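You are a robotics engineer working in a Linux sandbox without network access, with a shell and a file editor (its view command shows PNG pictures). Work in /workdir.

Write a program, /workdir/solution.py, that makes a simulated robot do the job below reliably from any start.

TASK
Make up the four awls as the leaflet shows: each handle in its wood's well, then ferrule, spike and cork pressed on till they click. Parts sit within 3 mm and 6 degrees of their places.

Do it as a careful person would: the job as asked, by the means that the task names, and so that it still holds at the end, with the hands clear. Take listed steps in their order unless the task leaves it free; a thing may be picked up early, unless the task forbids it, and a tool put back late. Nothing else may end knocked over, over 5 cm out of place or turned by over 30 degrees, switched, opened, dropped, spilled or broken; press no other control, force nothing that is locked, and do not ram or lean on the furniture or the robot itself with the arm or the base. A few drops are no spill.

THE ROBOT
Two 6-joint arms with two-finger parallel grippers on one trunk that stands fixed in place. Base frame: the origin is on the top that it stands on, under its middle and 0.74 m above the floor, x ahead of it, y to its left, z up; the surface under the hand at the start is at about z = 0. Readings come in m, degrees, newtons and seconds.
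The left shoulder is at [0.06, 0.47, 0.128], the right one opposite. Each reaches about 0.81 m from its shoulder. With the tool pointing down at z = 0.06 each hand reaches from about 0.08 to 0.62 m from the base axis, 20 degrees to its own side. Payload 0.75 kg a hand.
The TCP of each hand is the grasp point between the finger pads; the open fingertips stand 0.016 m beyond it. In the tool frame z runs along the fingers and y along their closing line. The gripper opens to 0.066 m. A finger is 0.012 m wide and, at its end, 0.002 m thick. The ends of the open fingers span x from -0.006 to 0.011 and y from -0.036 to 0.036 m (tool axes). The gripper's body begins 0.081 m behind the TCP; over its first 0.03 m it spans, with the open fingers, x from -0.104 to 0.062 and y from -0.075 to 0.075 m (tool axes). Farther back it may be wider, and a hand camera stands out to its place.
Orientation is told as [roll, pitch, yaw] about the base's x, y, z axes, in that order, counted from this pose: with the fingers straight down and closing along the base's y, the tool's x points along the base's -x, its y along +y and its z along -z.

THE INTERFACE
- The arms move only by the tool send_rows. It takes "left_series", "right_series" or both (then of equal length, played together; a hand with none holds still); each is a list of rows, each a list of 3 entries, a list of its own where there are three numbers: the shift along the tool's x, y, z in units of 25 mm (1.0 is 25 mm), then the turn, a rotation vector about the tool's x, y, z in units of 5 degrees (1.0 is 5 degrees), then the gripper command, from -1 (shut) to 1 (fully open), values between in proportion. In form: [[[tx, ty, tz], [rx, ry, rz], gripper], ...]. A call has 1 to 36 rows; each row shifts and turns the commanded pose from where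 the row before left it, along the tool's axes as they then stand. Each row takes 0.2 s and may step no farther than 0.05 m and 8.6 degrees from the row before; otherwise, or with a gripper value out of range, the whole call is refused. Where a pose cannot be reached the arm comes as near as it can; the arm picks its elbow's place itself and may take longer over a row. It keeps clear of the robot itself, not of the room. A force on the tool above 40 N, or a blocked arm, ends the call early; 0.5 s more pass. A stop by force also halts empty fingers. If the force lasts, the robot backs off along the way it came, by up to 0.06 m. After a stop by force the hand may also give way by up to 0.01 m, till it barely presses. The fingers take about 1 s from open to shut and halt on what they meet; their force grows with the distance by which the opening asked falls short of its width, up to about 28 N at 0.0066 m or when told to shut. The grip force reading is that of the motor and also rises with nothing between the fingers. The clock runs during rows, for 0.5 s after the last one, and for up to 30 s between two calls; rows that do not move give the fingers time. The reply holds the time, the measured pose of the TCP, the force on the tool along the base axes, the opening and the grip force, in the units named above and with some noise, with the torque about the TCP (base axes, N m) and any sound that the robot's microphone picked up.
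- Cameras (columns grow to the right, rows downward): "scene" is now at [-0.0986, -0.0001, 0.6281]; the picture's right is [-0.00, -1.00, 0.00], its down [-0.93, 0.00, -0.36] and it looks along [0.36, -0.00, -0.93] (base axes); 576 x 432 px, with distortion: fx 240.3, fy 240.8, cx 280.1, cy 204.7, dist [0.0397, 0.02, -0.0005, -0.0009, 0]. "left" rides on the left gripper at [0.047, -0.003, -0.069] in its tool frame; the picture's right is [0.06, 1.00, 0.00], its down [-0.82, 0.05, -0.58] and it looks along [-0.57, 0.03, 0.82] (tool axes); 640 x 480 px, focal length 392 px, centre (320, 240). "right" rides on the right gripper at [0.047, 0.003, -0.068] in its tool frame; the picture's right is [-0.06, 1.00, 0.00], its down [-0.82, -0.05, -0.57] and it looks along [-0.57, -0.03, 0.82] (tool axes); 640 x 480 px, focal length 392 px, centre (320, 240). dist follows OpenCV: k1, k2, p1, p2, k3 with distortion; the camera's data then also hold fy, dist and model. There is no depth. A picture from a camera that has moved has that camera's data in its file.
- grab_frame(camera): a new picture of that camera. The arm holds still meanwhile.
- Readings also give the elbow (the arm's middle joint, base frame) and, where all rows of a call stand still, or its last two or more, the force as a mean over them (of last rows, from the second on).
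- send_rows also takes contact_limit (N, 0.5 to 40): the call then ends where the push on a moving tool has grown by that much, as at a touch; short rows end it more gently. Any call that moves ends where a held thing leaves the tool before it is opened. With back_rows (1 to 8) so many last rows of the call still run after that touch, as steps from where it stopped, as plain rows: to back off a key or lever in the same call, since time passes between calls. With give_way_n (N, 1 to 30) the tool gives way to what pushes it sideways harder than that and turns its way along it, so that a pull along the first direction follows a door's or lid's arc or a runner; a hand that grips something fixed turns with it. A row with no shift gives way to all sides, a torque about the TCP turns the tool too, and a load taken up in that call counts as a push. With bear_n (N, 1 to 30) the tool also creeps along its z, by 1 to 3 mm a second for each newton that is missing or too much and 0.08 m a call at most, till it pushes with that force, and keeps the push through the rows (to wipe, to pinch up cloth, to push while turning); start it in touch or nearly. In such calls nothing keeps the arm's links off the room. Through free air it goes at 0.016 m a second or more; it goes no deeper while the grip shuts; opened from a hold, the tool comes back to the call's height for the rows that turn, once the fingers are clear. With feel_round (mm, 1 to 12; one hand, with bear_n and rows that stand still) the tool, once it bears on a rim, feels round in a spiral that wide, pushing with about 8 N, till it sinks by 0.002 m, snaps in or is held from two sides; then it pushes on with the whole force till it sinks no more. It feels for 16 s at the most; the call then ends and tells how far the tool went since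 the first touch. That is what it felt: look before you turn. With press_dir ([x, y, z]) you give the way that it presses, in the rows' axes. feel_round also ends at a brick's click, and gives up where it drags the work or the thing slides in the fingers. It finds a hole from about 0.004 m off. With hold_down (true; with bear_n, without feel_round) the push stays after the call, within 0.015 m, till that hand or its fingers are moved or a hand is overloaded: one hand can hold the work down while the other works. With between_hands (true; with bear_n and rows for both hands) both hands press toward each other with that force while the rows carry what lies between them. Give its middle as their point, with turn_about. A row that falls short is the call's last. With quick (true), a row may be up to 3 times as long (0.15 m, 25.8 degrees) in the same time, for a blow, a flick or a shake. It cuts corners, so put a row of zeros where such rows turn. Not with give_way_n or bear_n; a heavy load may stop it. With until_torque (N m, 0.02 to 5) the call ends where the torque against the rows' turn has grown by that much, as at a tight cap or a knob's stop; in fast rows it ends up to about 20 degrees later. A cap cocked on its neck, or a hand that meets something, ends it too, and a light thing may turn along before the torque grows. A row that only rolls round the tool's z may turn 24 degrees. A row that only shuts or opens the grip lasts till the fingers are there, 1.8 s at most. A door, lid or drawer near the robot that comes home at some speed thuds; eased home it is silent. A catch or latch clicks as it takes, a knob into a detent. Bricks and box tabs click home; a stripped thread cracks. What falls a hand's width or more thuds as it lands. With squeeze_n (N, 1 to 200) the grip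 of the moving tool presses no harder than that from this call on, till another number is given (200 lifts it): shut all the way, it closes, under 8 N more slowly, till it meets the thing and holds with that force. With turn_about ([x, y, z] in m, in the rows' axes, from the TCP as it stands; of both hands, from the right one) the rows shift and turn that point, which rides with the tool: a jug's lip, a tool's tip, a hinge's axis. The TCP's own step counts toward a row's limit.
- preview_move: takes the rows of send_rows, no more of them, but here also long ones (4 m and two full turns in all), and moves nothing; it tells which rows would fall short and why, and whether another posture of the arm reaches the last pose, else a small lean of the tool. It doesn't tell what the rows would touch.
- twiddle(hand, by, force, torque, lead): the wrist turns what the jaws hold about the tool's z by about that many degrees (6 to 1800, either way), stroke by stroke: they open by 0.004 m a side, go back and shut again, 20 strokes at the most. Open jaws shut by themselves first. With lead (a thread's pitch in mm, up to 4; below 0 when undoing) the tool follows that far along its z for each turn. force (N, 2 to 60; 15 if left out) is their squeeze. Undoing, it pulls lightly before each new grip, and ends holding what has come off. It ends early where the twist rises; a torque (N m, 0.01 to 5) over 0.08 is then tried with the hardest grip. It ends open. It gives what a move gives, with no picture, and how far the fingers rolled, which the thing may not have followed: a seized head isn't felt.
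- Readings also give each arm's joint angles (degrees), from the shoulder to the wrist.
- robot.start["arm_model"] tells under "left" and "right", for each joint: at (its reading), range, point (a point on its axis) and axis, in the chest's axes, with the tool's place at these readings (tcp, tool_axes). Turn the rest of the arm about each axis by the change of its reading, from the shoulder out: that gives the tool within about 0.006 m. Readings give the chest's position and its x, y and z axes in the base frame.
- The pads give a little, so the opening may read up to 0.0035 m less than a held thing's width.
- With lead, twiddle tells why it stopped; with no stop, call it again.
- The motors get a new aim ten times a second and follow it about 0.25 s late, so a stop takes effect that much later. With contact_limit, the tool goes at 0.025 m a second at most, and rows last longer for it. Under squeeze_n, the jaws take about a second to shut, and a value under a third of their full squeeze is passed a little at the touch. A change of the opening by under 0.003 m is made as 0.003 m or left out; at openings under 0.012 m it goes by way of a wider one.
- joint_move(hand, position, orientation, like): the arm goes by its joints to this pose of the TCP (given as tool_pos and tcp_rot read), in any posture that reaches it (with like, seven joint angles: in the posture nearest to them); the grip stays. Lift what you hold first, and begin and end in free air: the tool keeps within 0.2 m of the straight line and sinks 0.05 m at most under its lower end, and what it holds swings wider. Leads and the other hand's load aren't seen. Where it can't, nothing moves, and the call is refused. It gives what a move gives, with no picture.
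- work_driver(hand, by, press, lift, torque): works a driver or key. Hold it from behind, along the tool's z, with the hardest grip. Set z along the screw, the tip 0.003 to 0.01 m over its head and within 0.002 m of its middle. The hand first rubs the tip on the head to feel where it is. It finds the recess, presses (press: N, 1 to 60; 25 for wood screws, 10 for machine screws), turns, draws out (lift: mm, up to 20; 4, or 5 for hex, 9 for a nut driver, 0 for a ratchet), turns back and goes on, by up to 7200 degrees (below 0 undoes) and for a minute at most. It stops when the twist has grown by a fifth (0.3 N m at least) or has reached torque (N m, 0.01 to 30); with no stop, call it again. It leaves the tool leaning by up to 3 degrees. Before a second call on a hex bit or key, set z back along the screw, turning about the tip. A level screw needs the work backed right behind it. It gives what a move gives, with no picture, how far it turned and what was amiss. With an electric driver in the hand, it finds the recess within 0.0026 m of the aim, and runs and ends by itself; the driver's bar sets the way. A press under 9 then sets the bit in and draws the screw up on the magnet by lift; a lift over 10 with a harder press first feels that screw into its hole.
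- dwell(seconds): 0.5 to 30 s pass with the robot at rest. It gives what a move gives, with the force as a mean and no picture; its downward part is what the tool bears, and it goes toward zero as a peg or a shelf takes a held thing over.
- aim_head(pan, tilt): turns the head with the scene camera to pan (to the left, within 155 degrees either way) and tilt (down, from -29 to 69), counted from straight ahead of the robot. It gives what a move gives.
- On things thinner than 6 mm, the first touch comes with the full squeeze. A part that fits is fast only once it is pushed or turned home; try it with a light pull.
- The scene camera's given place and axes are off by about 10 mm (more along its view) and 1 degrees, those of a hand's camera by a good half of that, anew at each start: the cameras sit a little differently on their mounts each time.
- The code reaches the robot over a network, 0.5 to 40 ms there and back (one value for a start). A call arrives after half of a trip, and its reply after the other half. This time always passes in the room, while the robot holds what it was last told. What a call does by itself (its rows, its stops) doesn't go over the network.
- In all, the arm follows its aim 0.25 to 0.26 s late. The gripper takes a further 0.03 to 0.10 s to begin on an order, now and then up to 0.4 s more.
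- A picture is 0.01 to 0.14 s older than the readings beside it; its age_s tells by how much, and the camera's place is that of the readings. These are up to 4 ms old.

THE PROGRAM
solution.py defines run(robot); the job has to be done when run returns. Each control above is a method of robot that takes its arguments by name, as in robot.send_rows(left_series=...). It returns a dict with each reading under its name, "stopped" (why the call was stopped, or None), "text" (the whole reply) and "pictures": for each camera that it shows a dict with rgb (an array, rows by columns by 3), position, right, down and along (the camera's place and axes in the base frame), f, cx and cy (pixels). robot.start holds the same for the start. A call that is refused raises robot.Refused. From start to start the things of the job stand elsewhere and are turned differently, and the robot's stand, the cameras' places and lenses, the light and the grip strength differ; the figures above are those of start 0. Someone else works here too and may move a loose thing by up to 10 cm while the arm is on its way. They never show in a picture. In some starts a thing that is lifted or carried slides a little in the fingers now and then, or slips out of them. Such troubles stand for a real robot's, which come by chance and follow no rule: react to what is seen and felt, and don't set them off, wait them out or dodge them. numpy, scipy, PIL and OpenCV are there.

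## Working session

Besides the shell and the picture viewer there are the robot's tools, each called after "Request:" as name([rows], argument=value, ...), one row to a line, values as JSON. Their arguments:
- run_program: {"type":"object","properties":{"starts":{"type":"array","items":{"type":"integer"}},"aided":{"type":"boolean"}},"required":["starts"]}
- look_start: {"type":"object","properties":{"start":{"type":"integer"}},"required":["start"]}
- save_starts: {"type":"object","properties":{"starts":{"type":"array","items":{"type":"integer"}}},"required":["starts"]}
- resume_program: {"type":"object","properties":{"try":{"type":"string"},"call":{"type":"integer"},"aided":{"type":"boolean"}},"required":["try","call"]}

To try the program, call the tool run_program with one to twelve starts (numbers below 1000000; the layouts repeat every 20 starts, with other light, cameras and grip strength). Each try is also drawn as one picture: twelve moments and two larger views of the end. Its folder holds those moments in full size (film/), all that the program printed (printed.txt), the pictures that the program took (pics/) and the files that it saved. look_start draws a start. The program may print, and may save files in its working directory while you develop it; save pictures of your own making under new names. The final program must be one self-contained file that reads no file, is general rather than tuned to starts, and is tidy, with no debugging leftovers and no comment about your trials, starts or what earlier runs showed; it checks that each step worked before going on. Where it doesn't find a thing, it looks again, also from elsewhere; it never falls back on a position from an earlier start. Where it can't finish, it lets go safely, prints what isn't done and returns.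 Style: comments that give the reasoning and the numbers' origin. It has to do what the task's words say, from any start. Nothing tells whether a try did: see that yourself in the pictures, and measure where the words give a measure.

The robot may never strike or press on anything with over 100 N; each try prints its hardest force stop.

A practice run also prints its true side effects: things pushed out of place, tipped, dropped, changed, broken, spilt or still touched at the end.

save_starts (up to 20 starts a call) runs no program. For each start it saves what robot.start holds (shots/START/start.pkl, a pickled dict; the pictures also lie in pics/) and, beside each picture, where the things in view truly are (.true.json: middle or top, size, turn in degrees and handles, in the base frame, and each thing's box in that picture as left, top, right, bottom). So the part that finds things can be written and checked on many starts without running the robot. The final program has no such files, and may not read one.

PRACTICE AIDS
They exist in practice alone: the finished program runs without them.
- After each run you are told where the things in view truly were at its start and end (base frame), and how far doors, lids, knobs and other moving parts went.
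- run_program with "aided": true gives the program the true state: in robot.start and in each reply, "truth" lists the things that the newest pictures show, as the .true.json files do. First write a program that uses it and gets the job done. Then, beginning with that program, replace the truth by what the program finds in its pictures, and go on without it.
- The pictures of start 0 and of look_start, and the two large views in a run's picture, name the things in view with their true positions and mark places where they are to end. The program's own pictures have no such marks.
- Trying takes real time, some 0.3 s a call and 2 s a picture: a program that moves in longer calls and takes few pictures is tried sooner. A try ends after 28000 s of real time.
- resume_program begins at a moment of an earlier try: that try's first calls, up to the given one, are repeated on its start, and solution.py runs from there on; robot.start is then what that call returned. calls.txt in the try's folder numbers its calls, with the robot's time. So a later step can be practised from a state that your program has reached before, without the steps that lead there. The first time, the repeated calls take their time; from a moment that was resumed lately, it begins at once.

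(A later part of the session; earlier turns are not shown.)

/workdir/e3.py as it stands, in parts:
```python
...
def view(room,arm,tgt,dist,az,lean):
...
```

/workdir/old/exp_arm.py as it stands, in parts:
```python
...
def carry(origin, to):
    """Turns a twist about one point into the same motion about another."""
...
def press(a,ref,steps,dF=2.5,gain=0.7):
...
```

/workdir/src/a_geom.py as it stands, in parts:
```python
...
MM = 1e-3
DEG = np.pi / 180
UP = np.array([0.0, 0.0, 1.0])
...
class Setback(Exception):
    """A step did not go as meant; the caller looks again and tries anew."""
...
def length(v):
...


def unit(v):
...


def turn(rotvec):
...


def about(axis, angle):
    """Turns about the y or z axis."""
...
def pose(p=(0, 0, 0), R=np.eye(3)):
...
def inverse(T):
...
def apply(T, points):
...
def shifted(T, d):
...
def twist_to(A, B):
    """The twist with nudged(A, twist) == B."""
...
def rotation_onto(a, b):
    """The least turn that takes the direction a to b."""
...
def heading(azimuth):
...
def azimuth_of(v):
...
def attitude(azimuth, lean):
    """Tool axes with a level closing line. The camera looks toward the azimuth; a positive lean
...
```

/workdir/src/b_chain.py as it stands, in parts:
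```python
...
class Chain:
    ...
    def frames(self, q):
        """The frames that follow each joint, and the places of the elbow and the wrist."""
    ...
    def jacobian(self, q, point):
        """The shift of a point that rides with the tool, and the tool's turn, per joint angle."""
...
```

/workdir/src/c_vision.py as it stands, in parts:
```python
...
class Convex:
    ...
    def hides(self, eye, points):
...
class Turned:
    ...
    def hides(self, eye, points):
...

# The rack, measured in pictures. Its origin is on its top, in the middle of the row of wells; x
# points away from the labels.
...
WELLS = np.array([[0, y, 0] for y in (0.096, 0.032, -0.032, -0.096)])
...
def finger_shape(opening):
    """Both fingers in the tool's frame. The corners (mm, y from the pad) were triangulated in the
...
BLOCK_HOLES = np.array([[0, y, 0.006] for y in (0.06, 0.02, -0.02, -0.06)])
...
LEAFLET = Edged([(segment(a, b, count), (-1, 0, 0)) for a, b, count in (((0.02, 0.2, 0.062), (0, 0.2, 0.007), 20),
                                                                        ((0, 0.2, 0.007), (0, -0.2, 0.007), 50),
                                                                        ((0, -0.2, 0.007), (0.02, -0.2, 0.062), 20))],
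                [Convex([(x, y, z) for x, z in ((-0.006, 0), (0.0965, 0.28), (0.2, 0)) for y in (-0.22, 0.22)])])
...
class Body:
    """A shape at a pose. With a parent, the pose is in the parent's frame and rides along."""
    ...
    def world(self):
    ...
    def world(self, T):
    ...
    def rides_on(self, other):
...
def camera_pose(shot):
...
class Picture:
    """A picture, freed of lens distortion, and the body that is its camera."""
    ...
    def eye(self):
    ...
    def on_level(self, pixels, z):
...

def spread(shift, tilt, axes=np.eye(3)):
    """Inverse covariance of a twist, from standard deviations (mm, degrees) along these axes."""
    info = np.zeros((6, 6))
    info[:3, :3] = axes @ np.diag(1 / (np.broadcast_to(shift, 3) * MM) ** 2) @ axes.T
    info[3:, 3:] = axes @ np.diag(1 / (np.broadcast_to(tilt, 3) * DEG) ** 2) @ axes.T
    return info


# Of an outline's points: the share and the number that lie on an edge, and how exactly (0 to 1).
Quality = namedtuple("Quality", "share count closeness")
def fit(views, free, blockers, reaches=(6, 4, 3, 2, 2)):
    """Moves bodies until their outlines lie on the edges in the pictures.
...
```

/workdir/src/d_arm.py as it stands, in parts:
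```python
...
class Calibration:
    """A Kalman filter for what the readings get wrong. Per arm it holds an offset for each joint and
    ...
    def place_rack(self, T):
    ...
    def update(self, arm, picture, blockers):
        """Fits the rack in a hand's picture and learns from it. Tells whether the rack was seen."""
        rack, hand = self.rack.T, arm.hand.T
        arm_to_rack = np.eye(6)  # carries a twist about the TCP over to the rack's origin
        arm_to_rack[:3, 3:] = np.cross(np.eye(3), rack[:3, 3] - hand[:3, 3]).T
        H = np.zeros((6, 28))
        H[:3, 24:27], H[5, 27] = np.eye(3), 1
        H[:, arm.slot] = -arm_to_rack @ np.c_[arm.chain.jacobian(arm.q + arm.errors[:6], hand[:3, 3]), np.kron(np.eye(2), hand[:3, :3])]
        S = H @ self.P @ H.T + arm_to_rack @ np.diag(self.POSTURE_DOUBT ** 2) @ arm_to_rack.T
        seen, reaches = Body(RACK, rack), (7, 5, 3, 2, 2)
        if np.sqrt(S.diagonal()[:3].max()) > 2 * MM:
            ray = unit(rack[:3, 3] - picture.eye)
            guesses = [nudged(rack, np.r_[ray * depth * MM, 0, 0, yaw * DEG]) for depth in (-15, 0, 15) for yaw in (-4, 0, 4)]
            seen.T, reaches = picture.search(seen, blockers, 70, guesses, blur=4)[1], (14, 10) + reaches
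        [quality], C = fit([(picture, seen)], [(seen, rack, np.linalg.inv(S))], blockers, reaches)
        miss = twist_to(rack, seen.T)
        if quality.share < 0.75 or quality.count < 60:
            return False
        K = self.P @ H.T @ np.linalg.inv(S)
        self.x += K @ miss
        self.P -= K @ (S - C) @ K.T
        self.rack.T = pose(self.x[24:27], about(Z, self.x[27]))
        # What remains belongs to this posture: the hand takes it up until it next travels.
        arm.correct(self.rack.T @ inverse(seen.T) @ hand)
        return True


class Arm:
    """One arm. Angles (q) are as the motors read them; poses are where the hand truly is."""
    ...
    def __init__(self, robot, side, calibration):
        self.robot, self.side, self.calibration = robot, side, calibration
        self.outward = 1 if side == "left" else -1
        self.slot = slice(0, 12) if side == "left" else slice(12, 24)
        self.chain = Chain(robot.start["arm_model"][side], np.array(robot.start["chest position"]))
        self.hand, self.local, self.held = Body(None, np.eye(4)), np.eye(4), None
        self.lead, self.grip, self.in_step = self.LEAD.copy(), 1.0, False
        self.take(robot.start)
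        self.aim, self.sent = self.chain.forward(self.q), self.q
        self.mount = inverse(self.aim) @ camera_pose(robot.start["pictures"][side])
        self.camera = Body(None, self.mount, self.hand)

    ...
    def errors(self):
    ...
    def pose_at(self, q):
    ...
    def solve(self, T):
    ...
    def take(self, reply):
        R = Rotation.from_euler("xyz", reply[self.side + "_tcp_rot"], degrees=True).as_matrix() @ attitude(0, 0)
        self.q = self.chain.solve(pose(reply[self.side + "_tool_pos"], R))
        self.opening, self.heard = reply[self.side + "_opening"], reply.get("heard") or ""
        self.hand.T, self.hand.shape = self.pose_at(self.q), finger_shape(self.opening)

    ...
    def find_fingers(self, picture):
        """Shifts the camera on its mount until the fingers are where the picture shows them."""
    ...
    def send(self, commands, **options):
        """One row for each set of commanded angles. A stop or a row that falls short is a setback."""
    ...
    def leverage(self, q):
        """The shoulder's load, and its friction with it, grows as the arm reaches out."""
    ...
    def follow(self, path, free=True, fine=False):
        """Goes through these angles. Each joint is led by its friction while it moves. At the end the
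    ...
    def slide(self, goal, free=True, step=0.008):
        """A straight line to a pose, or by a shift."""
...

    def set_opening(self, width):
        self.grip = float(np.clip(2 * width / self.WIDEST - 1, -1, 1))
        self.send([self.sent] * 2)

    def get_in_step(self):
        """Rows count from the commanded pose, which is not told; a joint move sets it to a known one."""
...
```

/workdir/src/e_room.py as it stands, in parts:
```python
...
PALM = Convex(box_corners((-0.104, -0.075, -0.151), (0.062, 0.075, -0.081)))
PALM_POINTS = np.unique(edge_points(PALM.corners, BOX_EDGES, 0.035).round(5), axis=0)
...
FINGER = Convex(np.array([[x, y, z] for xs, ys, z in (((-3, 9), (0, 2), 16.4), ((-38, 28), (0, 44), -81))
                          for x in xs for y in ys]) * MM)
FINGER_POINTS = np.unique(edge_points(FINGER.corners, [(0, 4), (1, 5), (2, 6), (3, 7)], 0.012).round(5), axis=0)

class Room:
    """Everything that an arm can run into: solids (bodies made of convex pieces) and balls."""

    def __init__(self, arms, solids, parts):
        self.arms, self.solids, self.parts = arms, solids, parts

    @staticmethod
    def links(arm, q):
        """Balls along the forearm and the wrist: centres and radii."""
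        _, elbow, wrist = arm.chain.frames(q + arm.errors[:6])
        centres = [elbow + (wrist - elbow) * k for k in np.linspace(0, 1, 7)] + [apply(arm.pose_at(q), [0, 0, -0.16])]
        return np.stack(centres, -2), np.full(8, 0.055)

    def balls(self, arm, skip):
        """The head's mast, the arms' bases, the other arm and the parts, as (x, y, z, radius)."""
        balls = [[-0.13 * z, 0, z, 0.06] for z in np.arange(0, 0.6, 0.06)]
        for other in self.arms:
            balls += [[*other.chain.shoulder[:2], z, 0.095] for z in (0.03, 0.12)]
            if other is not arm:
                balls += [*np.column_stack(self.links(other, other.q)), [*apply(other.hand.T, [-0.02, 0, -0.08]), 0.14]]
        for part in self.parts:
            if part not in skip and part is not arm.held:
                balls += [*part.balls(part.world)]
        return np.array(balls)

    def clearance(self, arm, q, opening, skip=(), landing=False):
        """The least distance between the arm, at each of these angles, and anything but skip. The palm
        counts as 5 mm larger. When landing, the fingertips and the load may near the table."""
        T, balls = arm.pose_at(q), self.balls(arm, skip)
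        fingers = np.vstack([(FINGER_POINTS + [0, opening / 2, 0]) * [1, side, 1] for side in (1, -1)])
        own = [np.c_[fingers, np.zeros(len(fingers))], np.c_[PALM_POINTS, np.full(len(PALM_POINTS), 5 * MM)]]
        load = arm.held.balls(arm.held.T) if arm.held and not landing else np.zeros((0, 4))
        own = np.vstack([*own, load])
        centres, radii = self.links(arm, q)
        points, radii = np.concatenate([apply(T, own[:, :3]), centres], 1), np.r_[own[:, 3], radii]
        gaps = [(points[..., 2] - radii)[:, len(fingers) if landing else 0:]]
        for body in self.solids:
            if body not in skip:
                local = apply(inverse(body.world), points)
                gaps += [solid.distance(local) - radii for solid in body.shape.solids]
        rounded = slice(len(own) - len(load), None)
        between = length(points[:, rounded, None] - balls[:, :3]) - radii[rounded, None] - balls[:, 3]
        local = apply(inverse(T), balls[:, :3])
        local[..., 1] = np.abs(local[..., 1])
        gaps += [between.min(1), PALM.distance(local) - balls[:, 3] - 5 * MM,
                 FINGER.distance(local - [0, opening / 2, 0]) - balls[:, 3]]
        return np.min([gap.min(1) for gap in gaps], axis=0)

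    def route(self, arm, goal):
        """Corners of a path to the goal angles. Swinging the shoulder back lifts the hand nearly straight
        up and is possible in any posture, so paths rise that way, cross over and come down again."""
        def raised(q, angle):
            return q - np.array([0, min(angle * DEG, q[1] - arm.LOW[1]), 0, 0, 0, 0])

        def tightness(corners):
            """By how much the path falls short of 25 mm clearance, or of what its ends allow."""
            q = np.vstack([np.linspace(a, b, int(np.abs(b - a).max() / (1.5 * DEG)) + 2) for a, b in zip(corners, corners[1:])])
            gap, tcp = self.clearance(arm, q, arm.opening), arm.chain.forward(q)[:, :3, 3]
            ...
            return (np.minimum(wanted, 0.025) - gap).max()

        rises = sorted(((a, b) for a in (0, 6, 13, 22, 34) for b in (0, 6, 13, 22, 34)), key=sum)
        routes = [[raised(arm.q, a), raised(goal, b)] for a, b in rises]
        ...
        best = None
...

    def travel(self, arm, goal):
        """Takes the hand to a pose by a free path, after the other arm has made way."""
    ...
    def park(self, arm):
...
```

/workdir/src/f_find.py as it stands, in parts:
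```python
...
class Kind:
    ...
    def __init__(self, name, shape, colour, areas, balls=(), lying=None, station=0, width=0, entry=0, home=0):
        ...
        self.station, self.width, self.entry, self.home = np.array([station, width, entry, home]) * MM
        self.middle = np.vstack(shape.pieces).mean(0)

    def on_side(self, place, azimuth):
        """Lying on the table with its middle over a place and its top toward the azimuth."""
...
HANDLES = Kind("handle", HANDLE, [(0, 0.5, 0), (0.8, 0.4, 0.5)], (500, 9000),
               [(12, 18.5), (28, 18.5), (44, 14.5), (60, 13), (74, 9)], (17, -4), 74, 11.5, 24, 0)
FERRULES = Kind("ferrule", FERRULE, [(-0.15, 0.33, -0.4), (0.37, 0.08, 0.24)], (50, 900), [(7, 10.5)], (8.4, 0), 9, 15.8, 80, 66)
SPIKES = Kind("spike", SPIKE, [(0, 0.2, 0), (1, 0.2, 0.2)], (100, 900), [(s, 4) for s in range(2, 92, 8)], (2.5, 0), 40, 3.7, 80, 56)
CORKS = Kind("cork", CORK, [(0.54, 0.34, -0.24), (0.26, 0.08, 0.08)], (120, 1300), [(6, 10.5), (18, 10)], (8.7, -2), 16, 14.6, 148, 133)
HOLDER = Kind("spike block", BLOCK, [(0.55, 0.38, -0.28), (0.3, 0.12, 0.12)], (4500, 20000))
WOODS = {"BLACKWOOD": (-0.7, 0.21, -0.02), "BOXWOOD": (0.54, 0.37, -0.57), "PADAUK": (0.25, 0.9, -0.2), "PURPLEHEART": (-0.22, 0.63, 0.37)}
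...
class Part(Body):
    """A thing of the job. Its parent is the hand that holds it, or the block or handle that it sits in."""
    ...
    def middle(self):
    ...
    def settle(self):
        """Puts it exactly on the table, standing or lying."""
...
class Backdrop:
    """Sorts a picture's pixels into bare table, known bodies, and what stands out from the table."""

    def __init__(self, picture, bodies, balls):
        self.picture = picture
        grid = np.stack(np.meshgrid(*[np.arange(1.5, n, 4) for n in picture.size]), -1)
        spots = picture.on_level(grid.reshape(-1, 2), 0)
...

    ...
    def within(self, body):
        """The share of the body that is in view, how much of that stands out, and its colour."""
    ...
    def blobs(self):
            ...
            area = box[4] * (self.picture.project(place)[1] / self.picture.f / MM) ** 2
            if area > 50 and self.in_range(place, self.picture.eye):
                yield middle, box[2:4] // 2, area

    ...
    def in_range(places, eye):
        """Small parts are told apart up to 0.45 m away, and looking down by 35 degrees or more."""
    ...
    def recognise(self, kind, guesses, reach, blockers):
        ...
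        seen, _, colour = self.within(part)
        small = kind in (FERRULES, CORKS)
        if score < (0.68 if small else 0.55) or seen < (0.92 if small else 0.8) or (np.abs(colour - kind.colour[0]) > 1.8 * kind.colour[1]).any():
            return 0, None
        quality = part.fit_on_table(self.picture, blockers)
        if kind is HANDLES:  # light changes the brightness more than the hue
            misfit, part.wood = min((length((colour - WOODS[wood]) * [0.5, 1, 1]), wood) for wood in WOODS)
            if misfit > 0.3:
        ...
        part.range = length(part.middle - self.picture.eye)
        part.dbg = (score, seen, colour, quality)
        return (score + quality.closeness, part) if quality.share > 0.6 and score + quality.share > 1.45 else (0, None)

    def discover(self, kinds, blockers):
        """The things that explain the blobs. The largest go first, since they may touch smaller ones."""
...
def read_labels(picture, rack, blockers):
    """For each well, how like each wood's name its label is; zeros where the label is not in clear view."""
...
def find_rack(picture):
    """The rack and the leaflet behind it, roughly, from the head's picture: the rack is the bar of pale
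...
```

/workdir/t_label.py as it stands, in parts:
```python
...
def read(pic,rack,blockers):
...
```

View /workdir/v/a.png

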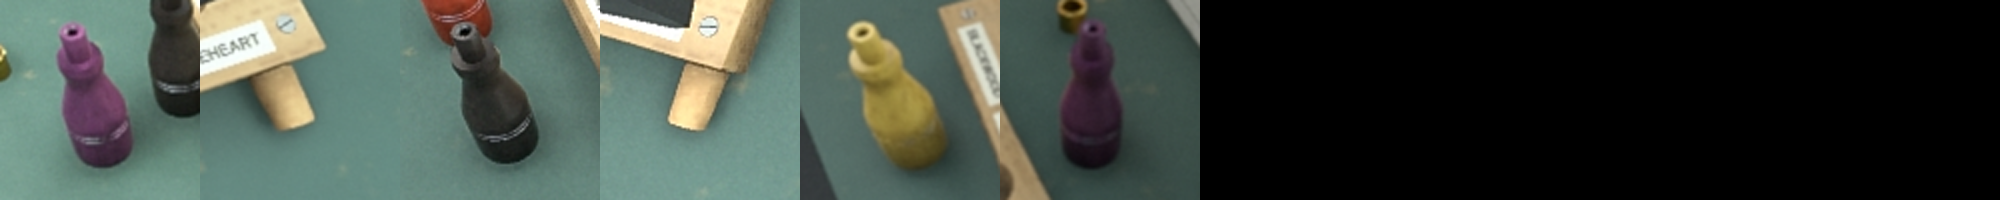

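```bash
cd /workdir && python - <<'E'
p='src/f_find.py'; s=open(p).read()
s=s.replace('''    def __init__(self, picture, bodies, balls):
        self.picture = picture
''','''    def __init__(self, picture, bodies, balls, whole=0.9):
        self.picture, self.whole = picture, whole  # so much of a small part has to be in view
''')
s=s.replace('''        small = kind in (FERRULES, CORKS)
        if score < (0.68 if small else 0.55) or seen < (0.92 if small else 0.8) or (np.abs(colour - kind.colour[0]) > 1.8 * kind.colour[1]).any():
            return 0, None
''','''        small = kind in (FERRULES, CORKS)
        if score < (0.68 if small else 0.55) or seen < (self.whole if small else min(self.whole, 0.8)):
            return 0, None
        if (np.abs(colour - kind.colour[0]) > 1.8 * kind.colour[1]).any():
            return 0, None
''')
s=s.replace("        part.dbg = (score, seen, colour, quality)\n","        part.dbg = (score, seen, colour, quality)  #D\n")
s=s.replace('''            if area > 50 and self.in_range(place, self.picture.eye):''','''            if area > 50 and self.in_range(place if area < 1000 else self.picture.on_level(middle, 0.035), self.picture.eye):''')
open(p,'w').write(s)

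p='src/c_vision.py'; s=open(p).read()
a=s.index("def spread("); b=s.index("# Of an outline's points")
s=s[:a]+'''def carry(offset):
    """Turns a twist about one point into the same motion about a point that lies offset from it."""
    A = np.eye(6)
    A[:3, 3:] = np.cross(np.eye(3), offset).T
    return A


def spread(shift, tilt, axes=np.eye(3), pivot=np.zeros(3)):
    """Inverse covariance of a body's twist, from standard deviations (mm, degrees) along these axes
    that hold for a pivot, given as an offset from the body's origin."""
    info = np.zeros((6, 6))
    info[:3, :3] = axes @ np.diag(1 / (np.broadcast_to(shift, 3) * MM) ** 2) @ axes.T
    info[3:, 3:] = axes @ np.diag(1 / (np.broadcast_to(tilt, 3) * DEG) ** 2) @ axes.T
    return carry(pivot).T @ info @ carry(pivot)


'''+s[b:]
open(p,'w').write(s)

p='src/d_arm.py'; s=open(p).read()
s=s.replace('''        arm_to_rack = np.eye(6)  # carries a twist about the TCP over to the rack's origin
        arm_to_rack[:3, 3:] = np.cross(np.eye(3), rack[:3, 3] - hand[:3, 3]).T
''','''        arm_to_rack = carry(rack[:3, 3] - hand[:3, 3])
''')
s=s.replace('''        self.opening, self.heard = reply[self.side + "_opening"], reply.get("heard") or ""
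''','''        self.opening = reply[self.side + "_opening"]
        self.clicks += "snap" in str(reply.get("heard"))
''')
s=s.replace("self.lead, self.grip, self.in_step = self.LEAD.copy(), 1.0, False","self.lead, self.grip, self.in_step, self.clicks = self.LEAD.copy(), 1.0, False, 0")
s=s.replace('''    def set_opening(self, width):
        self.grip = float(np.clip(2 * width / self.WIDEST - 1, -1, 1))
        self.send([self.sent] * 2)
''','''    def press(self, point, force, depth):
        """Pushes down with a point that rides with the hand, 3 N more at each step, until there is a click,
        the force is reached or the hand has sunk by depth. Sideways drift is steered against."""
        begin, clicks, hold, grip = self.sent, self.clicks, self.hand.T, apply(inverse(self.hand.T), point)
        rock = np.r_[np.zeros(5), 1.5 * DEG]  # makes the robot take small steps, as in follow
        self.sent = self.q + self.leverage(self.q) * np.where(self.chain.jacobian(self.q, point)[2] < 0, *self.lead)
        self.sent[[0, 3, 5]] = begin[[0, 3, 5]]
        for _ in range(round(force / 3)):
            now = apply(self.hand.T, grip)
            J = self.chain.jacobian(self.q + self.errors[:6], now)
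            drift = (point - now) * [1, 1, 0]
            drift = np.r_[unit(drift) * max(0, length(drift) - 0.4 * MM), 0.5 * twist_to(self.hand.T, hold)[3:]]
            step = J[:3].T @ (-3 * UP) / self.STIFFNESS + 0.7 * np.linalg.solve(J, drift)
            self.send([self.sent + step / 2 + rock, self.sent + step, self.sent + step + rock, self.sent + step])
            note('press', 3 * (_ + 1), (apply(self.hand.T, grip) - point) / MM, self.robot.last[self.side + '_force'], self.opening, self.clicks > clicks)  #D
            if self.clicks > clicks or point[2] - apply(self.hand.T, grip)[2] > depth:
                break
        self.send(np.linspace(self.sent, self.q + self.leverage(self.q) * self.lead.mean(0), 5)[1:])
        return self.clicks > clicks

    def set_opening(self, width, wait=True):
        self.grip = float(np.clip(2 * width / self.WIDEST - 1, -1, 1))
        if wait:
            self.send([self.sent] * 3)
''')
open(p,'w').write(s)

p='src/e_room.py'; s=open(p).read()
a=s.index("class Room:"); b=s.index("        rises = sorted(")
s=s[:a]+'''class Room:
    """Everything that an arm can run into: solids (bodies made of convex pieces) and balls."""

    def __init__(self, arms, fixtures, parts):
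        self.arms, self.fixtures, self.parts = arms, fixtures, parts

    @property
    def solids(self):
        return self.fixtures + [part for part in self.parts if not len(part.kind.balls)]

    @staticmethod
    def links(arm, q):
        """Balls along the forearm, at the wrist and round the camera: centres and radii."""
        _, elbow, wrist = arm.chain.frames(q + arm.errors[:6])
        centres = [elbow + (wrist - elbow) * k for k in np.linspace(0, 1, 7)]
        centres += [apply(arm.pose_at(q), p) for p in ([0, 0, -0.16], [0.056, 0, -0.082])]
        return np.stack(centres, -2), np.r_[np.full(8, 0.055), 0.022]

    def robot_balls(self, arm, other_arm=True):
        """The head's mast, the arms' bases and the other arm, as (x, y, z, radius)."""
        balls = [[0, 0, 0.015, 0.055]] + [[-0.13 * z, 0, z, 0.048] for z in np.arange(0.05, 0.6, 0.04)]
        for other in self.arms:
            balls += [[*other.chain.shoulder[:2], z, radius] for z, radius in ((-0.03, 0.115), (0.05, 0.075), (0.12, 0.08))]
            if other is not arm and other_arm:
                balls += [*np.column_stack(self.links(other, other.q)), [*apply(other.hand.T, [-0.02, 0, -0.08]), 0.14]]
        return np.array(balls)

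    def outer_points(self, arm, T, opening, load):
        """Balls on the fingers, the palm (which counts as 5 mm larger) and the load: centres and radii."""
        fingers = np.vstack([(FINGER_POINTS + [0, opening / 2, 0]) * [1, side, 1] for side in (1, -1)])
        own = np.vstack([np.c_[fingers, np.zeros(len(fingers))], np.c_[PALM_POINTS, np.full(len(PALM_POINTS), 5 * MM)], load])
        return apply(T, own[:, :3]), own[:, 3]

    def clearance(self, arm, q, opening, skip=(), landing=False):
        """The least distance between the arm, at each of these angles, and anything but skip. A landing is
        planned ahead: the other arm will have made way, and fingers and load may near the table."""
        T = arm.pose_at(q)
        balls = np.vstack([self.robot_balls(arm, not landing)]
                          + [part.balls(part.world) for part in self.parts if part not in skip and part is not arm.held])
        load = arm.held.balls(arm.held.T) if arm.held and not landing else np.zeros((0, 4))
        own, links = self.outer_points(arm, T, opening, load), self.links(arm, q)
        points, radii = np.concatenate([own[0], links[0]], 1), np.r_[own[1], links[1]]
        gaps = [(points[..., 2] - radii)[:, 2 * len(FINGER_POINTS) if landing else 0:]]
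        for body in self.solids:
            if body not in skip:
                local = apply(inverse(body.world), points)
                gaps += [solid.distance(local) - radii for solid in body.shape.solids]
        rounded = slice(len(own[1]) - len(load), None)
        between = length(points[:, rounded, None] - balls[:, :3]) - radii[rounded, None] - balls[:, 3]
        local = apply(inverse(T), balls[:, :3])
        local[..., 1] = np.abs(local[..., 1])
        gaps += [between.min(1), PALM.distance(local) - balls[:, 3] - 5 * MM,
                 FINGER.distance(local - [0, opening / 2, 0]) - balls[:, 3]]
        return np.min([gap.min(1) for gap in gaps], axis=0)

    def route(self, arm, goal):
        """Corners of a path to the goal angles. Swinging the shoulder back lifts the hand nearly straight
        up and is possible in any posture, so paths rise that way, cross over and come down again."""
        def raised(q, angle):
            return q - np.array([0, min(angle * DEG, q[1] - arm.LOW[1]), 0, 0, 0, 0])

        def tightness(corners):
            """By how much the path falls short of 25 mm clearance, and of a height at which it passes over
            any loose thing (0.1 m at most) that has not been seen; near its ends, less will do."""
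            q = np.vstack([np.linspace(a, b, int(np.abs(b - a).max() / (1.5 * DEG)) + 2) for a, b in zip(corners, corners[1:])])
            T, gap = arm.pose_at(q), self.clearance(arm, q, arm.opening)
            points, radii = self.outer_points(arm, T, arm.opening, arm.held.balls(arm.held.T) if arm.held else np.zeros((0, 4)))
            height, tcp = (points[..., 2] - radii).min(1), T[:, :3, 3]
            wanted = np.min([gap[end] + 0.15 * length(tcp - tcp[end]) for end in (0, -1)], axis=0)
            lofty = np.min([height[end] + length((tcp - tcp[end])[:, :2]) for end in (0, -1)], axis=0)
            return max((np.minimum(wanted, 0.025) - gap).max(), (np.minimum(lofty, 0.11) - height).max() / 2)

'''+s[b:]
open(p,'w').write(s)
E
cat > src/g_bench.py <<'E'


# ---------------------------------------------------------------- what is on the table

def grid(*axes):
    return np.stack(np.meshgrid(*axes, indexing="ij"), -1).reshape(-1, len(axes))


class Bench:
    """What is known of the table, and the looking that keeps it up to date."""

    def __init__(self, robot):
        self.robot, self.calibration, self.parts = robot, Calibration(), []
        self.arms = [Arm(robot, side, self.calibration) for side in ("left", "right")]
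        self.rack = self.calibration.rack
        self.leaflet = Body(LEAFLET, np.eye(4), self.rack)
        self.room = Room(self.arms, [], self.parts)
        self.woods = []  # as the wells' labels name them
        self.last_place = {}  # for each kind, where one was last missed
        self.spike_dropped = False

    def of_kind(self, kind):
        return [part for part in self.parts if part.kind is kind]

    def riders(self, body):
        """The parts that are this body or ride on it."""
        return [part for part in self.parts if part.rides_on(body)]

    def blockers(self, arm):
        return [arm.hand] + self.room.fixtures + self.parts

    def socket(self, well):
        """The pose of a handle that stands in a well."""
        return self.rack.T @ pose(WELLS[well] - UP * HANDLES.entry)

    def forget(self, part):
        self.last_place[part.kind] = part.middle
        note('forget', part.kind.name, part.middle / MM)  #D
        for rider in self.riders(part):
            self.parts.remove(rider)

    # ---- getting to know the robot and the rack

    def prepare(self):
        for arm in self.arms:  # straight back toward the shoulder is safe whatever stands ahead
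            arm.slide(arm.chain.shoulder + 0.24 * heading(arm.q[0]) + 0.15 * UP - arm.hand.T[:3, 3], free=False, step=0.03)
            arm.get_in_step()
            self.room.park(arm)
        for pan, tilt in ((0, 60), (0, 68), (15, 55), (-15, 55), (0, 45)):
            self.robot.aim_head(pan=pan, tilt=tilt)
            shot = self.robot.grab_frame(camera="scene")["pictures"]["scene"]
            found = find_rack(Picture(shot, Body(None, camera_pose(shot))))
            if found:
                break
        else:
            raise Setback("the rack and the leaflet were not found")
        self.calibration.place_rack(found[0])
        self.leaflet.T = found[1]
        self.room.fixtures += [self.rack, self.leaflet]
        likeness = sum(self.calibrate(arm) for arm in self.arms)
        orders = sorted((likeness[range(4), order].sum(), order) for order in permutations(range(4)))
        if orders[-1][0] - orders[-2][0] < 0.5:
            raise Setback("the labels could not be read")
        self.woods = [list(WOODS)[k] for k in orders[-1][1]]
        note('woods', self.woods, 'rack', self.calibration.x[24:] * [1e3, 1e3, 1e3, 57.3], 'leaflet', self.leaflet.T[:3, 3] / MM)  #D

    def calibrate(self, arm):
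        """Finds the fingers in the hand's camera, then views the rack from postures as unlike each other
        as can be. Returns what the labels look like in those views."""
        for azimuth, lean in ((0, 0), (-30, -20), (-60, 0), (20, -20)):
            self.room.travel(arm, pose(arm.chain.shoulder + [0.2, 0, 0.14], attitude(arm.outward * azimuth * DEG, lean * DEG)))
            if arm.find_fingers(arm.picture()):
                break
        else:
            raise Setback("the fingers were not found in the hand's picture")
        azimuth, lean, distance, along = grid(np.arange(-110, 31, 14), np.arange(-30, 41, 10), (0.22, 0.26, 0.3, 0.34), (0, 0.05, 0.1)).T
        R = attitude(arm.outward * azimuth * DEG, lean * DEG)
        sight = R @ unit(arm.camera.T[:3, 2] - 0.25 * arm.camera.T[:3, 1])  # passes clear of the fingertips
        target = apply(self.rack.T, np.outer(arm.outward * along, [0, 1, 0]) - [0.01, 0, 0])
        T = pose(target - sight * distance[:, None] - R @ arm.camera.T[:3, 3], R)
        q = arm.solve(T)
        usable = (arm.spare(q).min(1) > 3 * DEG) & (T[:, 2, 3] > 0.16) & (sight[:, 2] < -0.5)
        usable[usable] = self.room.clearance(arm, q[usable], arm.WIDEST, landing=True) > 0.05
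        novelty, likeness, seen = np.minimum(1, 1.2 - np.abs(lean) / 60), np.zeros((4, 4)), 0
        for _ in range(14):
            k = np.where(usable, novelty - 3 * distance - along, -np.inf).argmax()
            novelty = np.minimum(novelty if seen else 1, length(q - q[k]))
            usable[k] = False
            self.room.travel(arm, T[k])
            picture = arm.picture()
            before = arm.hand.T  #D
            if self.calibration.update(arm, picture, [arm.hand]):
                likeness += read_labels(picture, self.rack, [arm.hand])
                seen += 1
            note('cal', arm.side, seen, azimuth[k], lean[k], distance[k], twist_to(before, arm.hand.T) * TW)  #D
            if seen == 7:
                break
        if seen < 3:
            raise Setback("the rack was not found in the hand's pictures")
        return likeness

    # ---- looking

    def look(self, arm):
        """A picture from where the hand is. If it shows the rack, that corrects the hand's pose."""
        picture = arm.picture()
        before = arm.hand.T  #D
        ok = self.calibration.update(arm, picture, self.blockers(arm))
        note('look', arm.side, ok, twist_to(before, arm.hand.T) * TW)  #D
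        return picture

    def refit(self, body, picture, arm, expected, doubt, reaches=(6, 4, 3, 2, 2), least=25):
        """Fits a body together with the parts that ride on it. A poor fit leaves the body where it was.
        Returns the share of its outline that was found, or None if too little of it is in view."""
        kept = body.T
        views = [(picture, part) for part in [body] + [part for part in self.parts if part.parent is body]]
        quality, _ = fit(views, [(body, expected, doubt)], self.blockers(arm), reaches)
        share = quality[0].share if quality[0].count >= least * quality[0].share > 0 else None
        if share is None or share < 0.55:
            body.T = kept
        return share

    def notice(self, arm, picture, whole=0.9):
        """Brings the loose things up to date with a picture. Returns those that it shows."""
        self.refit(self.leaflet, picture, arm, self.leaflet.world, spread([3, 4, 0.01], [0.01, 0.01, 0.5]), (12, 6, 3, 2), 40)
        loose = [part for part in self.parts if part.parent is None]
        shown = []
        for block in self.of_kind(HOLDER):
            share = self.see_block(arm, picture, block)
            if share is not None and share > 0.7:
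                shown.append(block)
        known = [arm.hand] + self.room.fixtures + [part for part in self.parts if part.parent or part in shown]
        backdrop = Backdrop(picture, known, self.room.robot_balls(arm), whole)
        for part in loose:
            seen, stands_out, _ = backdrop.within(part)
            if seen > 0.5 and stands_out < 0.25 and backdrop.in_range(part.middle, picture.eye):
                self.forget(part)
        kinds = (HOLDER, HANDLES, CORKS, FERRULES) + (SPIKES,) * self.spike_dropped
        return shown + [self.enter(part) for part in backdrop.discover(kinds, known)]

    def enter(self, new):
        """Adds a thing that was seen, or takes it for a known one. A nearer view counts for more."""
        for old in [part for part in self.parts if part.parent is None]:
            apart = length(old.middle - new.middle)
            same = old.kind is new.kind and (old.kind is HOLDER or (old.wood == new.wood and (old.wood or apart < 0.014)))
            if same or (apart < 0.014 and new.range > old.range):
                if same and (new.range < old.range + 0.08 or apart > 0.014):
                    if new.kind is HOLDER and old.T[:3, 0] @ new.T[:3, 0] < 0:
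                        new.T = new.T @ pose(R=about(Z, np.pi))
                    old.T, old.range = new.T, new.range
                return old
            if apart < 0.014:
                self.forget(old)
        self.parts.append(new)
        note('new', new.kind.name, new.wood, new.middle / MM, new.upright, np.r_[new.dbg[0], new.dbg[1], new.dbg[3]])  #D
        if new.kind is HOLDER:  # whether a hole holds a spike shows when the fingers shut on it
            self.parts += [Part(SPIKES, pose(hole), new) for hole in BLOCK_HOLES]
        return new

    def see_block(self, arm, picture, block):
        scale = picture.f * MM / length(block.middle - picture.eye)
        share = self.refit(block, picture, arm, block.T, spread([3, 3, 0.5], [0.2, 0.2, 2]), (max(6, 4 * scale), 6, 4, 3, 2, 2), 20)
        block.settle()
        return share

    def see_awl(self, arm, picture, handle):
        """A handle has about a millimetre of play in its well."""
        socket = self.socket(self.woods.index(handle.wood))
        return self.refit(handle, picture, arm, pose(socket[:3, 3], rotation_onto(handle.world[:3, 2], UP) @ handle.world[:3, :3]),
                          spread([0.8, 0.8, 0.3], [1, 1, 5]), (8, 5, 3, 2, 2))

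    def see_held(self, arm, picture):
        """Fits the part between the fingers. It can only shift between the pads and turn about their
        closing line; if it is not where it was, it is sought further down and turned."""
        part, axes = arm.held, arm.hand.T[:3, :3]
        pad = apply(arm.hand.T, PAD)
        before = part.world  #D

        def refit(shift, tilt):
            return self.refit(part, picture, arm, part.world, spread([shift, 0.4, shift], [0.6, tilt, 0.6], axes, pad - part.world[:3, 3]))

        kept, share = part.T, refit(0.8, 1.5)
        if share is not None and share < 0.7:
            first, part.T = part.T, kept
            guesses = [pose(pad - UP * sunk * MM, turn(axes[:, 1] * angle * DEG)) @ pose(-pad) @ part.world
                       for sunk in range(-3, 13, 3) for angle in range(-24, 25, 4)]
            part.world = picture.search(part, self.blockers(arm), 12, guesses, blur=2)[1]
            again = refit(2, 4) or 0
            note('held searched', share, again)  #D
            if again < share + 0.1:
                part.T = first
            share = max(share, again)
        note('held', share, twist_to(before, part.world) * TW)  #D
        return share

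    def search(self, enough, near=None):
        """Takes one view after another, each showing most of what has been seen least, until enough()."""
        cells = np.pad(grid(np.arange(-0.05, 0.63, 0.03), np.arange(-0.47, 0.53, 0.03)), ((0, 0), (0, 1)), constant_values=0.008)
        weights = np.exp(-(length(cells - self.rack.T[:3, 3]) / 0.45) ** 2)
        if near is not None:
            weights = 0.05 * weights + np.exp(-(length((cells - near)[:, :2]) / 0.12) ** 2)
        views = [view for arm in self.arms for view in self.views(arm, cells)]
        shows = np.array([seen for _, _, seen in views], float)
        for count in range(45):
            if enough():
                return True
            effort = np.array([np.abs(arm.solve(T) - arm.q).max() for arm, T, _ in views])
            k = (shows @ weights / (2.5 + effort)).argmax()
            arm, T, seen = views[k]
            weights[seen] *= 0.12
            shows[k] = 0
            arm.set_opening(arm.WIDEST, wait=False)
            self.room.travel(arm, T)
            self.notice(arm, self.look(arm), 0.9 if count < 12 else 0.65)
        return enough()

    def views(self, arm, cells):
        """Poses from which a hand can look down on the table, and the cells that each shows."""
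        radius, bearing, swing, lean = grid((0.22, 0.32, 0.42, 0.5), np.arange(-72, 20, 15), np.arange(-90, 91, 30), (-20, 0)).T
        bearing = arm.outward * bearing * DEG
        T = pose(arm.chain.shoulder * [1, 1, 0] + radius[:, None] * heading(bearing) + 0.22 * UP, attitude(bearing + swing * DEG, lean * DEG))
        T = T[arm.spare(arm.solve(T)).min(1) > 0]
        T = T[self.room.clearance(arm, arm.solve(T), arm.WIDEST, landing=True) > 0.04]
        fingers = finger_shape(0.05)
        for hand in T:
            camera = hand @ arm.camera.T
            local = apply(inverse(camera), cells)
            seen = (np.abs(local[:, :2]) < local[:, 2:] * [0.72, 0.52]).all(1) & Backdrop.in_range(cells, camera[:3, 3])
            for body in [Body(fingers, hand)] + self.room.solids:
                seen[seen] = ~body.hides(camera[:3, 3], cells[seen])
            yield arm, hand, seen
E
cat > src/h_plan.py <<'E'


# ---------------------------------------------------------------- planning grips

# The point of the pads that meets a part's axis: 4 mm from the tips, which then clear the table
# when they take a lying cork. The tips' own corners follow.
PAD = np.array([3, 0, 12]) * MM
TIP_CORNERS = np.array([[-2, 0, 16.4], [8, 0, 16.4]]) * MM
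SLANTS = np.radians(np.arange(-100, 101, 5))  # of the fingers against a part's axis
HOVER = 5 * MM  # a part is lined up this far above where it enters
RELAY = 3.5  # the cost of setting a part down and taking it again

# A place for a part: its pose there, what it then sits in, how far it is lowered into that, and
# whether it is to stay.
Stop = namedtuple("Stop", "pose parent depth final")


def holds(station, slants=SLANTS, point=PAD):
    """Tool poses, in a part's frame, that put a point of the tool on its axis."""
    R = attitude(0, slants)
    return pose(station * UP - (R @ np.asarray(point)[..., None])[..., 0], R)


def way_back(T):
    """The empty hand comes and goes midway between straight up and the camera's line of sight, so
    that the place stays in view."""
    return unit(UP + T[..., :3, :3] @ [0.57, 0, -0.82])


def way_in(T):
    """From where a held part comes to hover over its place; it stays short of the next awl."""
    return 0.045 * UP + 0.025 * unit(T[..., :3, :3] @ [0.57, 0, -0.82]) * [1, 1, 0]


class Planner:
    """Chooses arm, grip and way for a part. Most parts go straight to their awl. Where no arm reaches
    both places, or a lying part points the wrong way, it is set down in between and taken again."""

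    def __init__(self, bench):
        self.bench, self.room, self.arms = bench, bench.room, bench.arms

    def rate(self, arm, kind, stop, hold, opening, skip):
        """For each hold: the cost of the best tool pose that gives it at the stop, and that pose."""
        upright = stop.pose[2, 2] > 0.9
        spins = np.radians(np.arange(0, 360, 10) if upright else [0, 180])
        T = stop.pose @ pose(R=about(Z, spins)) @ hold[:, None]
        T[..., 2, 3] += np.maximum(0, 0.8 * MM - apply(T, TIP_CORNERS)[..., 2].min(-1))
        lean = np.arctan2(-T[..., 2, 0], -T[..., 2, 2])
        rise = (stop.depth + HOVER) * UP
        way = np.stack([T] + [shifted(T, d) for d in (0.03 * way_back(T), 0.09 * way_back(T), rise, rise + way_in(T))])
        q = arm.solve(way)
        spare = arm.spare(q).min(0)
        usable = (spare.min(-1) > 0) & (np.ptp(q, axis=0).max(-1) < 45 * DEG) & (lean > -62 * DEG) & (lean < 66 * DEG)
        cost = 1.5 * (np.maximum(0, 1 - spare / (12 * DEG)) ** 2).sum(-1) + 0.2 * (q[0, ..., 5] / 2) ** 2
        cost += (lean / ((35 if stop.parent else 55) * DEG)) ** 2
        cost[~usable] = np.inf
        if usable.any():
            gap = self.room.clearance(arm, q[:, usable].reshape(-1, 6), opening, skip, landing=True).reshape(len(way), -1).min(0)
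            cost[usable] += np.where(gap > 1 * MM, 3 * np.maximum(0, 1 - gap / 0.016) ** 2, np.inf)
            eyes = apply(way[1:3, usable].reshape(-1, 4, 4), arm.camera.T[:3, 3])
            target = apply(stop.pose, kind.middle if stop.parent is None else UP * max(stop.depth + 2 * MM, kind.middle[2]))
            for body in self.room.fixtures + self.bench.parts:
                if body not in skip and length(body.world[:3, 3] - target) < 0.25:
                    cost[usable] += body.hides(target, eyes).reshape(2, -1).sum(0)
        best = cost.argmin(1)
        return cost.min(1), T[np.arange(len(hold)), best]

    def rate_stop(self, arm, part, stop, hold=None):
        kind = part.kind
        skip = [part] + (self.bench.riders(stop.parent) if getattr(stop.parent, "kind", None) is HANDLES else [])
        return self.rate(arm, kind, stop, holds(kind.station) if hold is None else hold, kind.opening, skip)

    def resting(self, part):
        """The stop at which a part is now."""
        return Stop(part.world, part.parent, part.kind.entry - part.kind.home if part.parent else 0, False)

    def relays(self, part, goals):
        """Where a part may be set down on its way: a spike in another handle, the others on free table."""
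        kind = part.kind
        if kind is SPIKES:
            taken = [spike.parent for spike in self.bench.of_kind(SPIKES)] + [goal.parent for goal in goals]
            return [Stop(handle.world @ pose(UP * kind.home), handle, kind.entry - kind.home, False)
                    for handle in self.bench.of_kind(HANDLES) if handle.seated and handle not in taken]
        spots = np.pad(grid(np.arange(0.1, 0.46, 0.025), np.arange(-0.35, 0.36, 0.025)), ((0, 0), (0, 1)))
        balls = np.vstack([self.room.robot_balls(None, False)] + [other.balls(other.world) for other in self.bench.parts if other is not part])
        free = (length(spots[:, None, :2] - balls[:, :2]) - balls[:, 3]).min(1)
        for body in self.room.solids:
            free = np.minimum(free, body.shape.solids[0].distance(apply(inverse(body.world), spots + 0.015 * UP)))
        stops = []
        for wish in ([0.18, 0, 0], [0.18, 0, 0], [0.22, 0, 0], [0.22, 0.1, 0], [0.22, -0.1, 0], [0.27, 0.25, 0], [0.27, -0.25, 0]):
            k = (length(spots - wish) + 4 * np.maximum(0, 0.06 - free) + 9 * (free < 0.03)).argmin()
            if free[k] >= 0.03:
                stops.append(Stop(pose(spots[k]), None, 0, False))
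                if kind is CORKS:
                    stops += [Stop(kind.on_side(spots[k], a), None, 0, False) for a in np.radians(np.arange(0, 360, 30))]
                free = np.minimum(free, length(spots - spots[k]) - 0.01)
        return stops

    def onward(self, part, goals, relays):
        """The cost that remains once the part is at each stop, and once it is in each hold of each arm."""
        costs = np.array([[self.rate_stop(arm, part, stop)[0] for arm in self.arms] for stop in goals + relays])
        remains = np.r_[np.zeros(len(goals)), np.full(len(relays), np.inf)]
        for _ in range(3):
            in_hand = (costs + remains[:, None, None]).min(0)
            remains[len(goals):] = RELAY + (costs[len(goals):] + in_hand).min((1, 2), initial=np.inf)
        return remains, in_hand

    def choose_grip(self, tasks, shun):
        """tasks: groups of like parts, with their goals. Returns the cheapest: part, goals, arm and tool
        pose. shun tells what to add for a part, an arm and tool poses, since such a grip has failed."""
        best, rated = (np.inf,), {}
        for relayed in (False, True):
            for parts, goals in tasks:
                if not relayed or best[0] > RELAY + 1:
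                    _, in_hand = self.onward(parts[0], goals, self.relays(parts[0], goals) if relayed else [])
                    for part in parts:
                        for arm, rest in zip(self.arms, in_hand):
                            if not relayed:
                                rated[part, arm] = self.rate_stop(arm, part, self.resting(part))
                            cost, T = rated[part, arm]
                            total = cost + rest + shun(part, arm, T)
                            if total.min() < best[0]:
                                best = total.min(), part, goals, arm, T[total.argmin()]
                                note_best = (relayed, SLANTS[total.argmin()] / DEG, cost[total.argmin()])  #D
        if len(best) == 1:
            raise Setback("no grip was within reach")
        note('plan', best[1].kind.name, best[1].middle / MM, best[3].side, '%.2f' % best[0], np.array(note_best))  #D
        return best[1:]

    def choose_stop(self, arm, goals):
        """Where the held part goes next, and the tool's pose there."""
        part = arm.held
        hold = inverse(part.T)
        hold = pose(R=about(Z, np.pi / 2 - azimuth_of(hold[:3, 1]))) @ hold
        options = [(*self.rate_stop(arm, part, stop, hold[None]), stop) for stop in goals]
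        if min([cost[0] for cost, _, _ in options], default=np.inf) > RELAY + 0.5:
            relays = self.relays(part, goals)
            remains = self.onward(part, goals, relays)[0][len(goals):] if goals else np.zeros(len(relays))
            for stop, rest in zip(relays, remains):
                cost, T = self.rate_stop(arm, part, stop, hold[None])
                options.append((cost + min(rest, 50), T, stop))
        cost, T, stop = min(options, key=lambda option: option[0][0], default=([np.inf], None, None))
        if cost[0] == np.inf:
            raise Setback("there was no place within reach for the " + part.kind.name)
        note('stop', stop.final, stop.pose[:3, 3] / MM, stop.pose[:3, 2], '%.2f' % cost[0], 'q', arm.solve(T[0]) / DEG)  #D
        return stop, T[0]
E
sed -i 's/^        self.middle = np.vstack(shape.pieces).mean(0)$/        self.middle = np.vstack(shape.pieces).mean(0)\n        self.opening = self.width + 0.014  # on the way to it and from it/' src/f_find.py; grep -n "self.opening = self.width" src/f_find.py
```

```text
19:        self.opening = self.width + 0.014  # on the way to it and from it
```

```bash
cd /workdir && cat > devhook.py <<'E'


# ======== development only ========
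import pickle, time, sys, os, traceback
np.set_printoptions(precision=1, suppress=True, linewidth=190, floatmode='fixed')
TW = np.array([1e3, 1e3, 1e3, 57.3, 57.3, 57.3])
DEV = {}
def note(*a):
    r = DEV.get('robot')
    print('[%d]' % len(r.log) if r else '', *[('%.2f' % x if isinstance(x, (float, np.floating)) else x) for x in a], flush=True)
class Logged:
    """Logs every call; pictures go to files so that the log stays small."""
    def __init__(self, robot, replay=None, upto=0):
        self.real = robot; self.log = [('start', {}, robot.start)] if replay is None else replay[:1]
        self.replay, self.upto = replay, upto; self.start = self.last = self.log[0][2]; self.Refused = getattr(robot, 'Refused', KeyError); self.spent = 0
        self.states = {}; self.truth = []; DEV['robot'] = self
    def __getattr__(self, name):
        def call(**kw):
            n = len(self.log)
            if n <= self.upto:
                assert self.replay[n][0] == name, (n, name, self.replay[n][0]); rep = self.replay[n][2]
            else:
                if self.real is None: raise SystemExit
                t = time.time()
                try: rep = getattr(self.real, name)(**kw)
                except self.Refused as e:
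                    note('REFUSED', name, e); raise
                self.spent += time.time() - t
            self.log.append((name, kw, rep))
            if name != 'grab_frame': self.last = rep
            elif rep.get('truth'): self.truth = rep['truth']
            if rep.get('stopped') or rep.get('heard'): note('!!', rep.get('stopped'), rep.get('heard'))
            return rep
        return call
def dump_bench(b):
    return dict(x=b.calibration.x.copy(), leaflet=b.leaflet.T, woods=b.woods, start={k: v for k, v in b.robot.start.items()},
                cams=[a.camera.T for a in b.arms], parts=[(p.kind.name, p.wood, p.world, p.parent.kind.name if isinstance(p.parent, Part) else None) for p in b.parts])
E
cat > e4.py <<'E'
def run(robot):
    robot=Logged(robot); t0=time.time(); b=Bench(robot)
    try:
        b.prepare()
        ok=b.search(lambda: all(len(b.of_kind(k))>=4 for k in (HANDLES,FERRULES,SPIKES,CORKS)))
        print('RESULT',ok,[len(b.of_kind(k)) for k in (HANDLES,FERRULES,SPIKES,CORKS)])
    except Exception: traceback.print_exc(file=sys.stdout)
    finally:
        pickle.dump(dump_bench(b),open('bench.pkl','wb')); pickle.dump(robot.log,open('log.pkl','wb')); print('spent',robot.spent,time.time()-t0,len(robot.log),robot.last['t']); print(' '*2700)
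E
cat src/[a-h]_*.py devhook.py e4.py > solution.py; python -c "import solution"; df -h /workdir | tail -1; free -g | head -2
```

```text
/dev/vda        252G  2.3G   79G   3% /
               total        used        free      shared  buff/cache   available
Mem:               3           0           3           0           0           3
```

Request:
run_program(starts=[10,14], aided=true)

```text
start 10: the program ran to its end; ended at 197 s after 83 calls; force stops 0; side effects: none; picture: runs/022_start10/film.png
truly, at the start (base frame, m): blackwood handle middle [0.211, 0.146, 0.04], turned -34.0 degrees; boxwood handle middle [0.349, 0.279, 0.04], turned 2.0 degrees; padauk handle middle [0.212, 0.236, 0.04], turned -86.0 degrees; purpleheart handle middle [0.19, 0.412, 0.04], turned 92.0 degrees; brass ferrule middle [0.381, 0.053, 0.007], turned -94.0 degrees; steel spike middle [0.235, -0.174, 0.052], turned 108.0 degrees; cork guard middle [0.259, -0.041, 0.008], turned -180.0 degrees; brass ferrule middle [0.401, 0.175, 0.007], turned -52.0 degrees; steel spike middle [0.247, -0.212, 0.052], turned 108.0 degrees; cork guard middle [0.42, -0.106, 0.008], turned 21.0 degrees; brass ferrule middle [0.458, 0.383, 0.007], turned 103.0 degrees; steel spike middle [0.259, -0.25, 0.052], turned 108.0 degrees; cork guard middle [0.207, 0.076, 0.008], turned 114.0 degrees; brass ferrule middle [0.367, -0.169, 0.007], turned -86.0 degrees; steel spike middle [0.271, -0.289, 0.052], turned 108.0 degrees; cork guard middle [0.34, -0.34, 0.008], turned -162.0 degrees
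truly, at the end (base frame, m): blackwood handle middle [0.211, 0.146, 0.04], turned -34.0 degrees; boxwood handle middle [0.349, 0.279, 0.04], turned 2.0 degrees; padauk handle middle [0.212, 0.236, 0.04], turned -86.0 degrees; purpleheart handle middle [0.19, 0.412, 0.04], turned 92.0 degrees; brass ferrule middle [0.381, 0.053, 0.007], turned -94.0 degrees; steel spike middle [0.235, -0.174, 0.052], turned 108.0 degrees; cork guard middle [0.259, -0.041, 0.008], turned -180.0 degrees; brass ferrule middle [0.401, 0.175, 0.007], turned -52.0 degrees; steel spike middle [0.247, -0.212, 0.052], turned 108.0 degrees; cork guard middle [0.42, -0.106, 0.008], turned 21.0 degrees; brass ferrule middle [0.458, 0.383, 0.007], turned 103.0 degrees; steel spike middle [0.259, -0.25, 0.052], turned 108.0 degrees; cork guard middle [0.207, 0.076, 0.008], turned 114.0 degrees; brass ferrule middle [0.367, -0.169, 0.007], turned -86.0 degrees; steel spike middle [0.271, -0.289, 0.052], turned 108.0 degrees; cork guard middle [0.34, -0.34, 0.008], turned -162.0 degrees

start 14: the program ran to its end; ended at 184 s after 80 calls; force stops 0; side effects: none; picture: runs/022_start14/film.png
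truly, at the start (base frame, m): blackwood handle middle [0.318, 0.258, 0.04], turned 23.0 degrees; boxwood handle middle [0.452, -0.081, 0.04], turned 9.0 degrees; padauk handle middle [0.384, 0.182, 0.04], turned -139.0 degrees; purpleheart handle middle [0.284, 0.419, 0.04], turned 128.0 degrees; brass ferrule middle [0.426, -0.018, 0.007], turned 155.0 degrees; steel spike middle [0.328, -0.255, 0.052], turned 60.0 degrees; cork guard middle [0.137, -0.123, 0.008], turned -175.0 degrees; brass ferrule middle [0.445, 0.06, 0.007], turned -117.0 degrees; steel spike middle [0.308, -0.289, 0.052], turned 60.0 degrees; cork guard middle [0.492, -0.193, 0.008], turned -19.0 degrees; brass ferrule middle [0.16, 0.096, 0.007], turned -131.0 degrees; steel spike middle [0.288, -0.324, 0.052], turned 60.0 degrees; cork guard middle [0.469, -0.132, 0.008], turned -29.0 degrees; brass ferrule middle [0.483, 0.133, 0.007], turned 49.0 degrees; steel spike middle [0.268, -0.358, 0.052], turned 60.0 degrees; cork guard middle [0.555, -0.385, 0.008], turned 123.0 degrees
truly, at the end (base frame, m): blackwood handle middle [0.318, 0.258, 0.04], turned 23.0 degrees; boxwood handle middle [0.452, -0.081, 0.04], turned 9.0 degrees; padauk handle middle [0.384, 0.182, 0.04], turned -139.0 degrees; purpleheart handle middle [0.284, 0.419, 0.04], turned 128.0 degrees; brass ferrule middle [0.426, -0.018, 0.007], turned 155.0 degrees; steel spike middle [0.328, -0.255, 0.052], turned 60.0 degrees; cork guard middle [0.137, -0.123, 0.008], turned -175.0 degrees; brass ferrule middle [0.445, 0.06, 0.007], turned -117.0 degrees; steel spike middle [0.308, -0.289, 0.052], turned 60.0 degrees; cork guard middle [0.492, -0.193, 0.008], turned -19.0 degrees; brass ferrule middle [0.16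, 0.096, 0.007], turned -131.0 degrees; steel spike middle [0.288, -0.324, 0.052], turned 60.0 degrees; cork guard middle [0.469, -0.132, 0.008], turned -29.0 degrees; brass ferrule middle [0.483, 0.133, 0.007], turned 49.0 degrees; steel spike middle [0.268, -0.358, 0.052], turned 60.0 degrees; cork guard middle [0.555, -0.385, 0.008], turned 123.0 degrees
```

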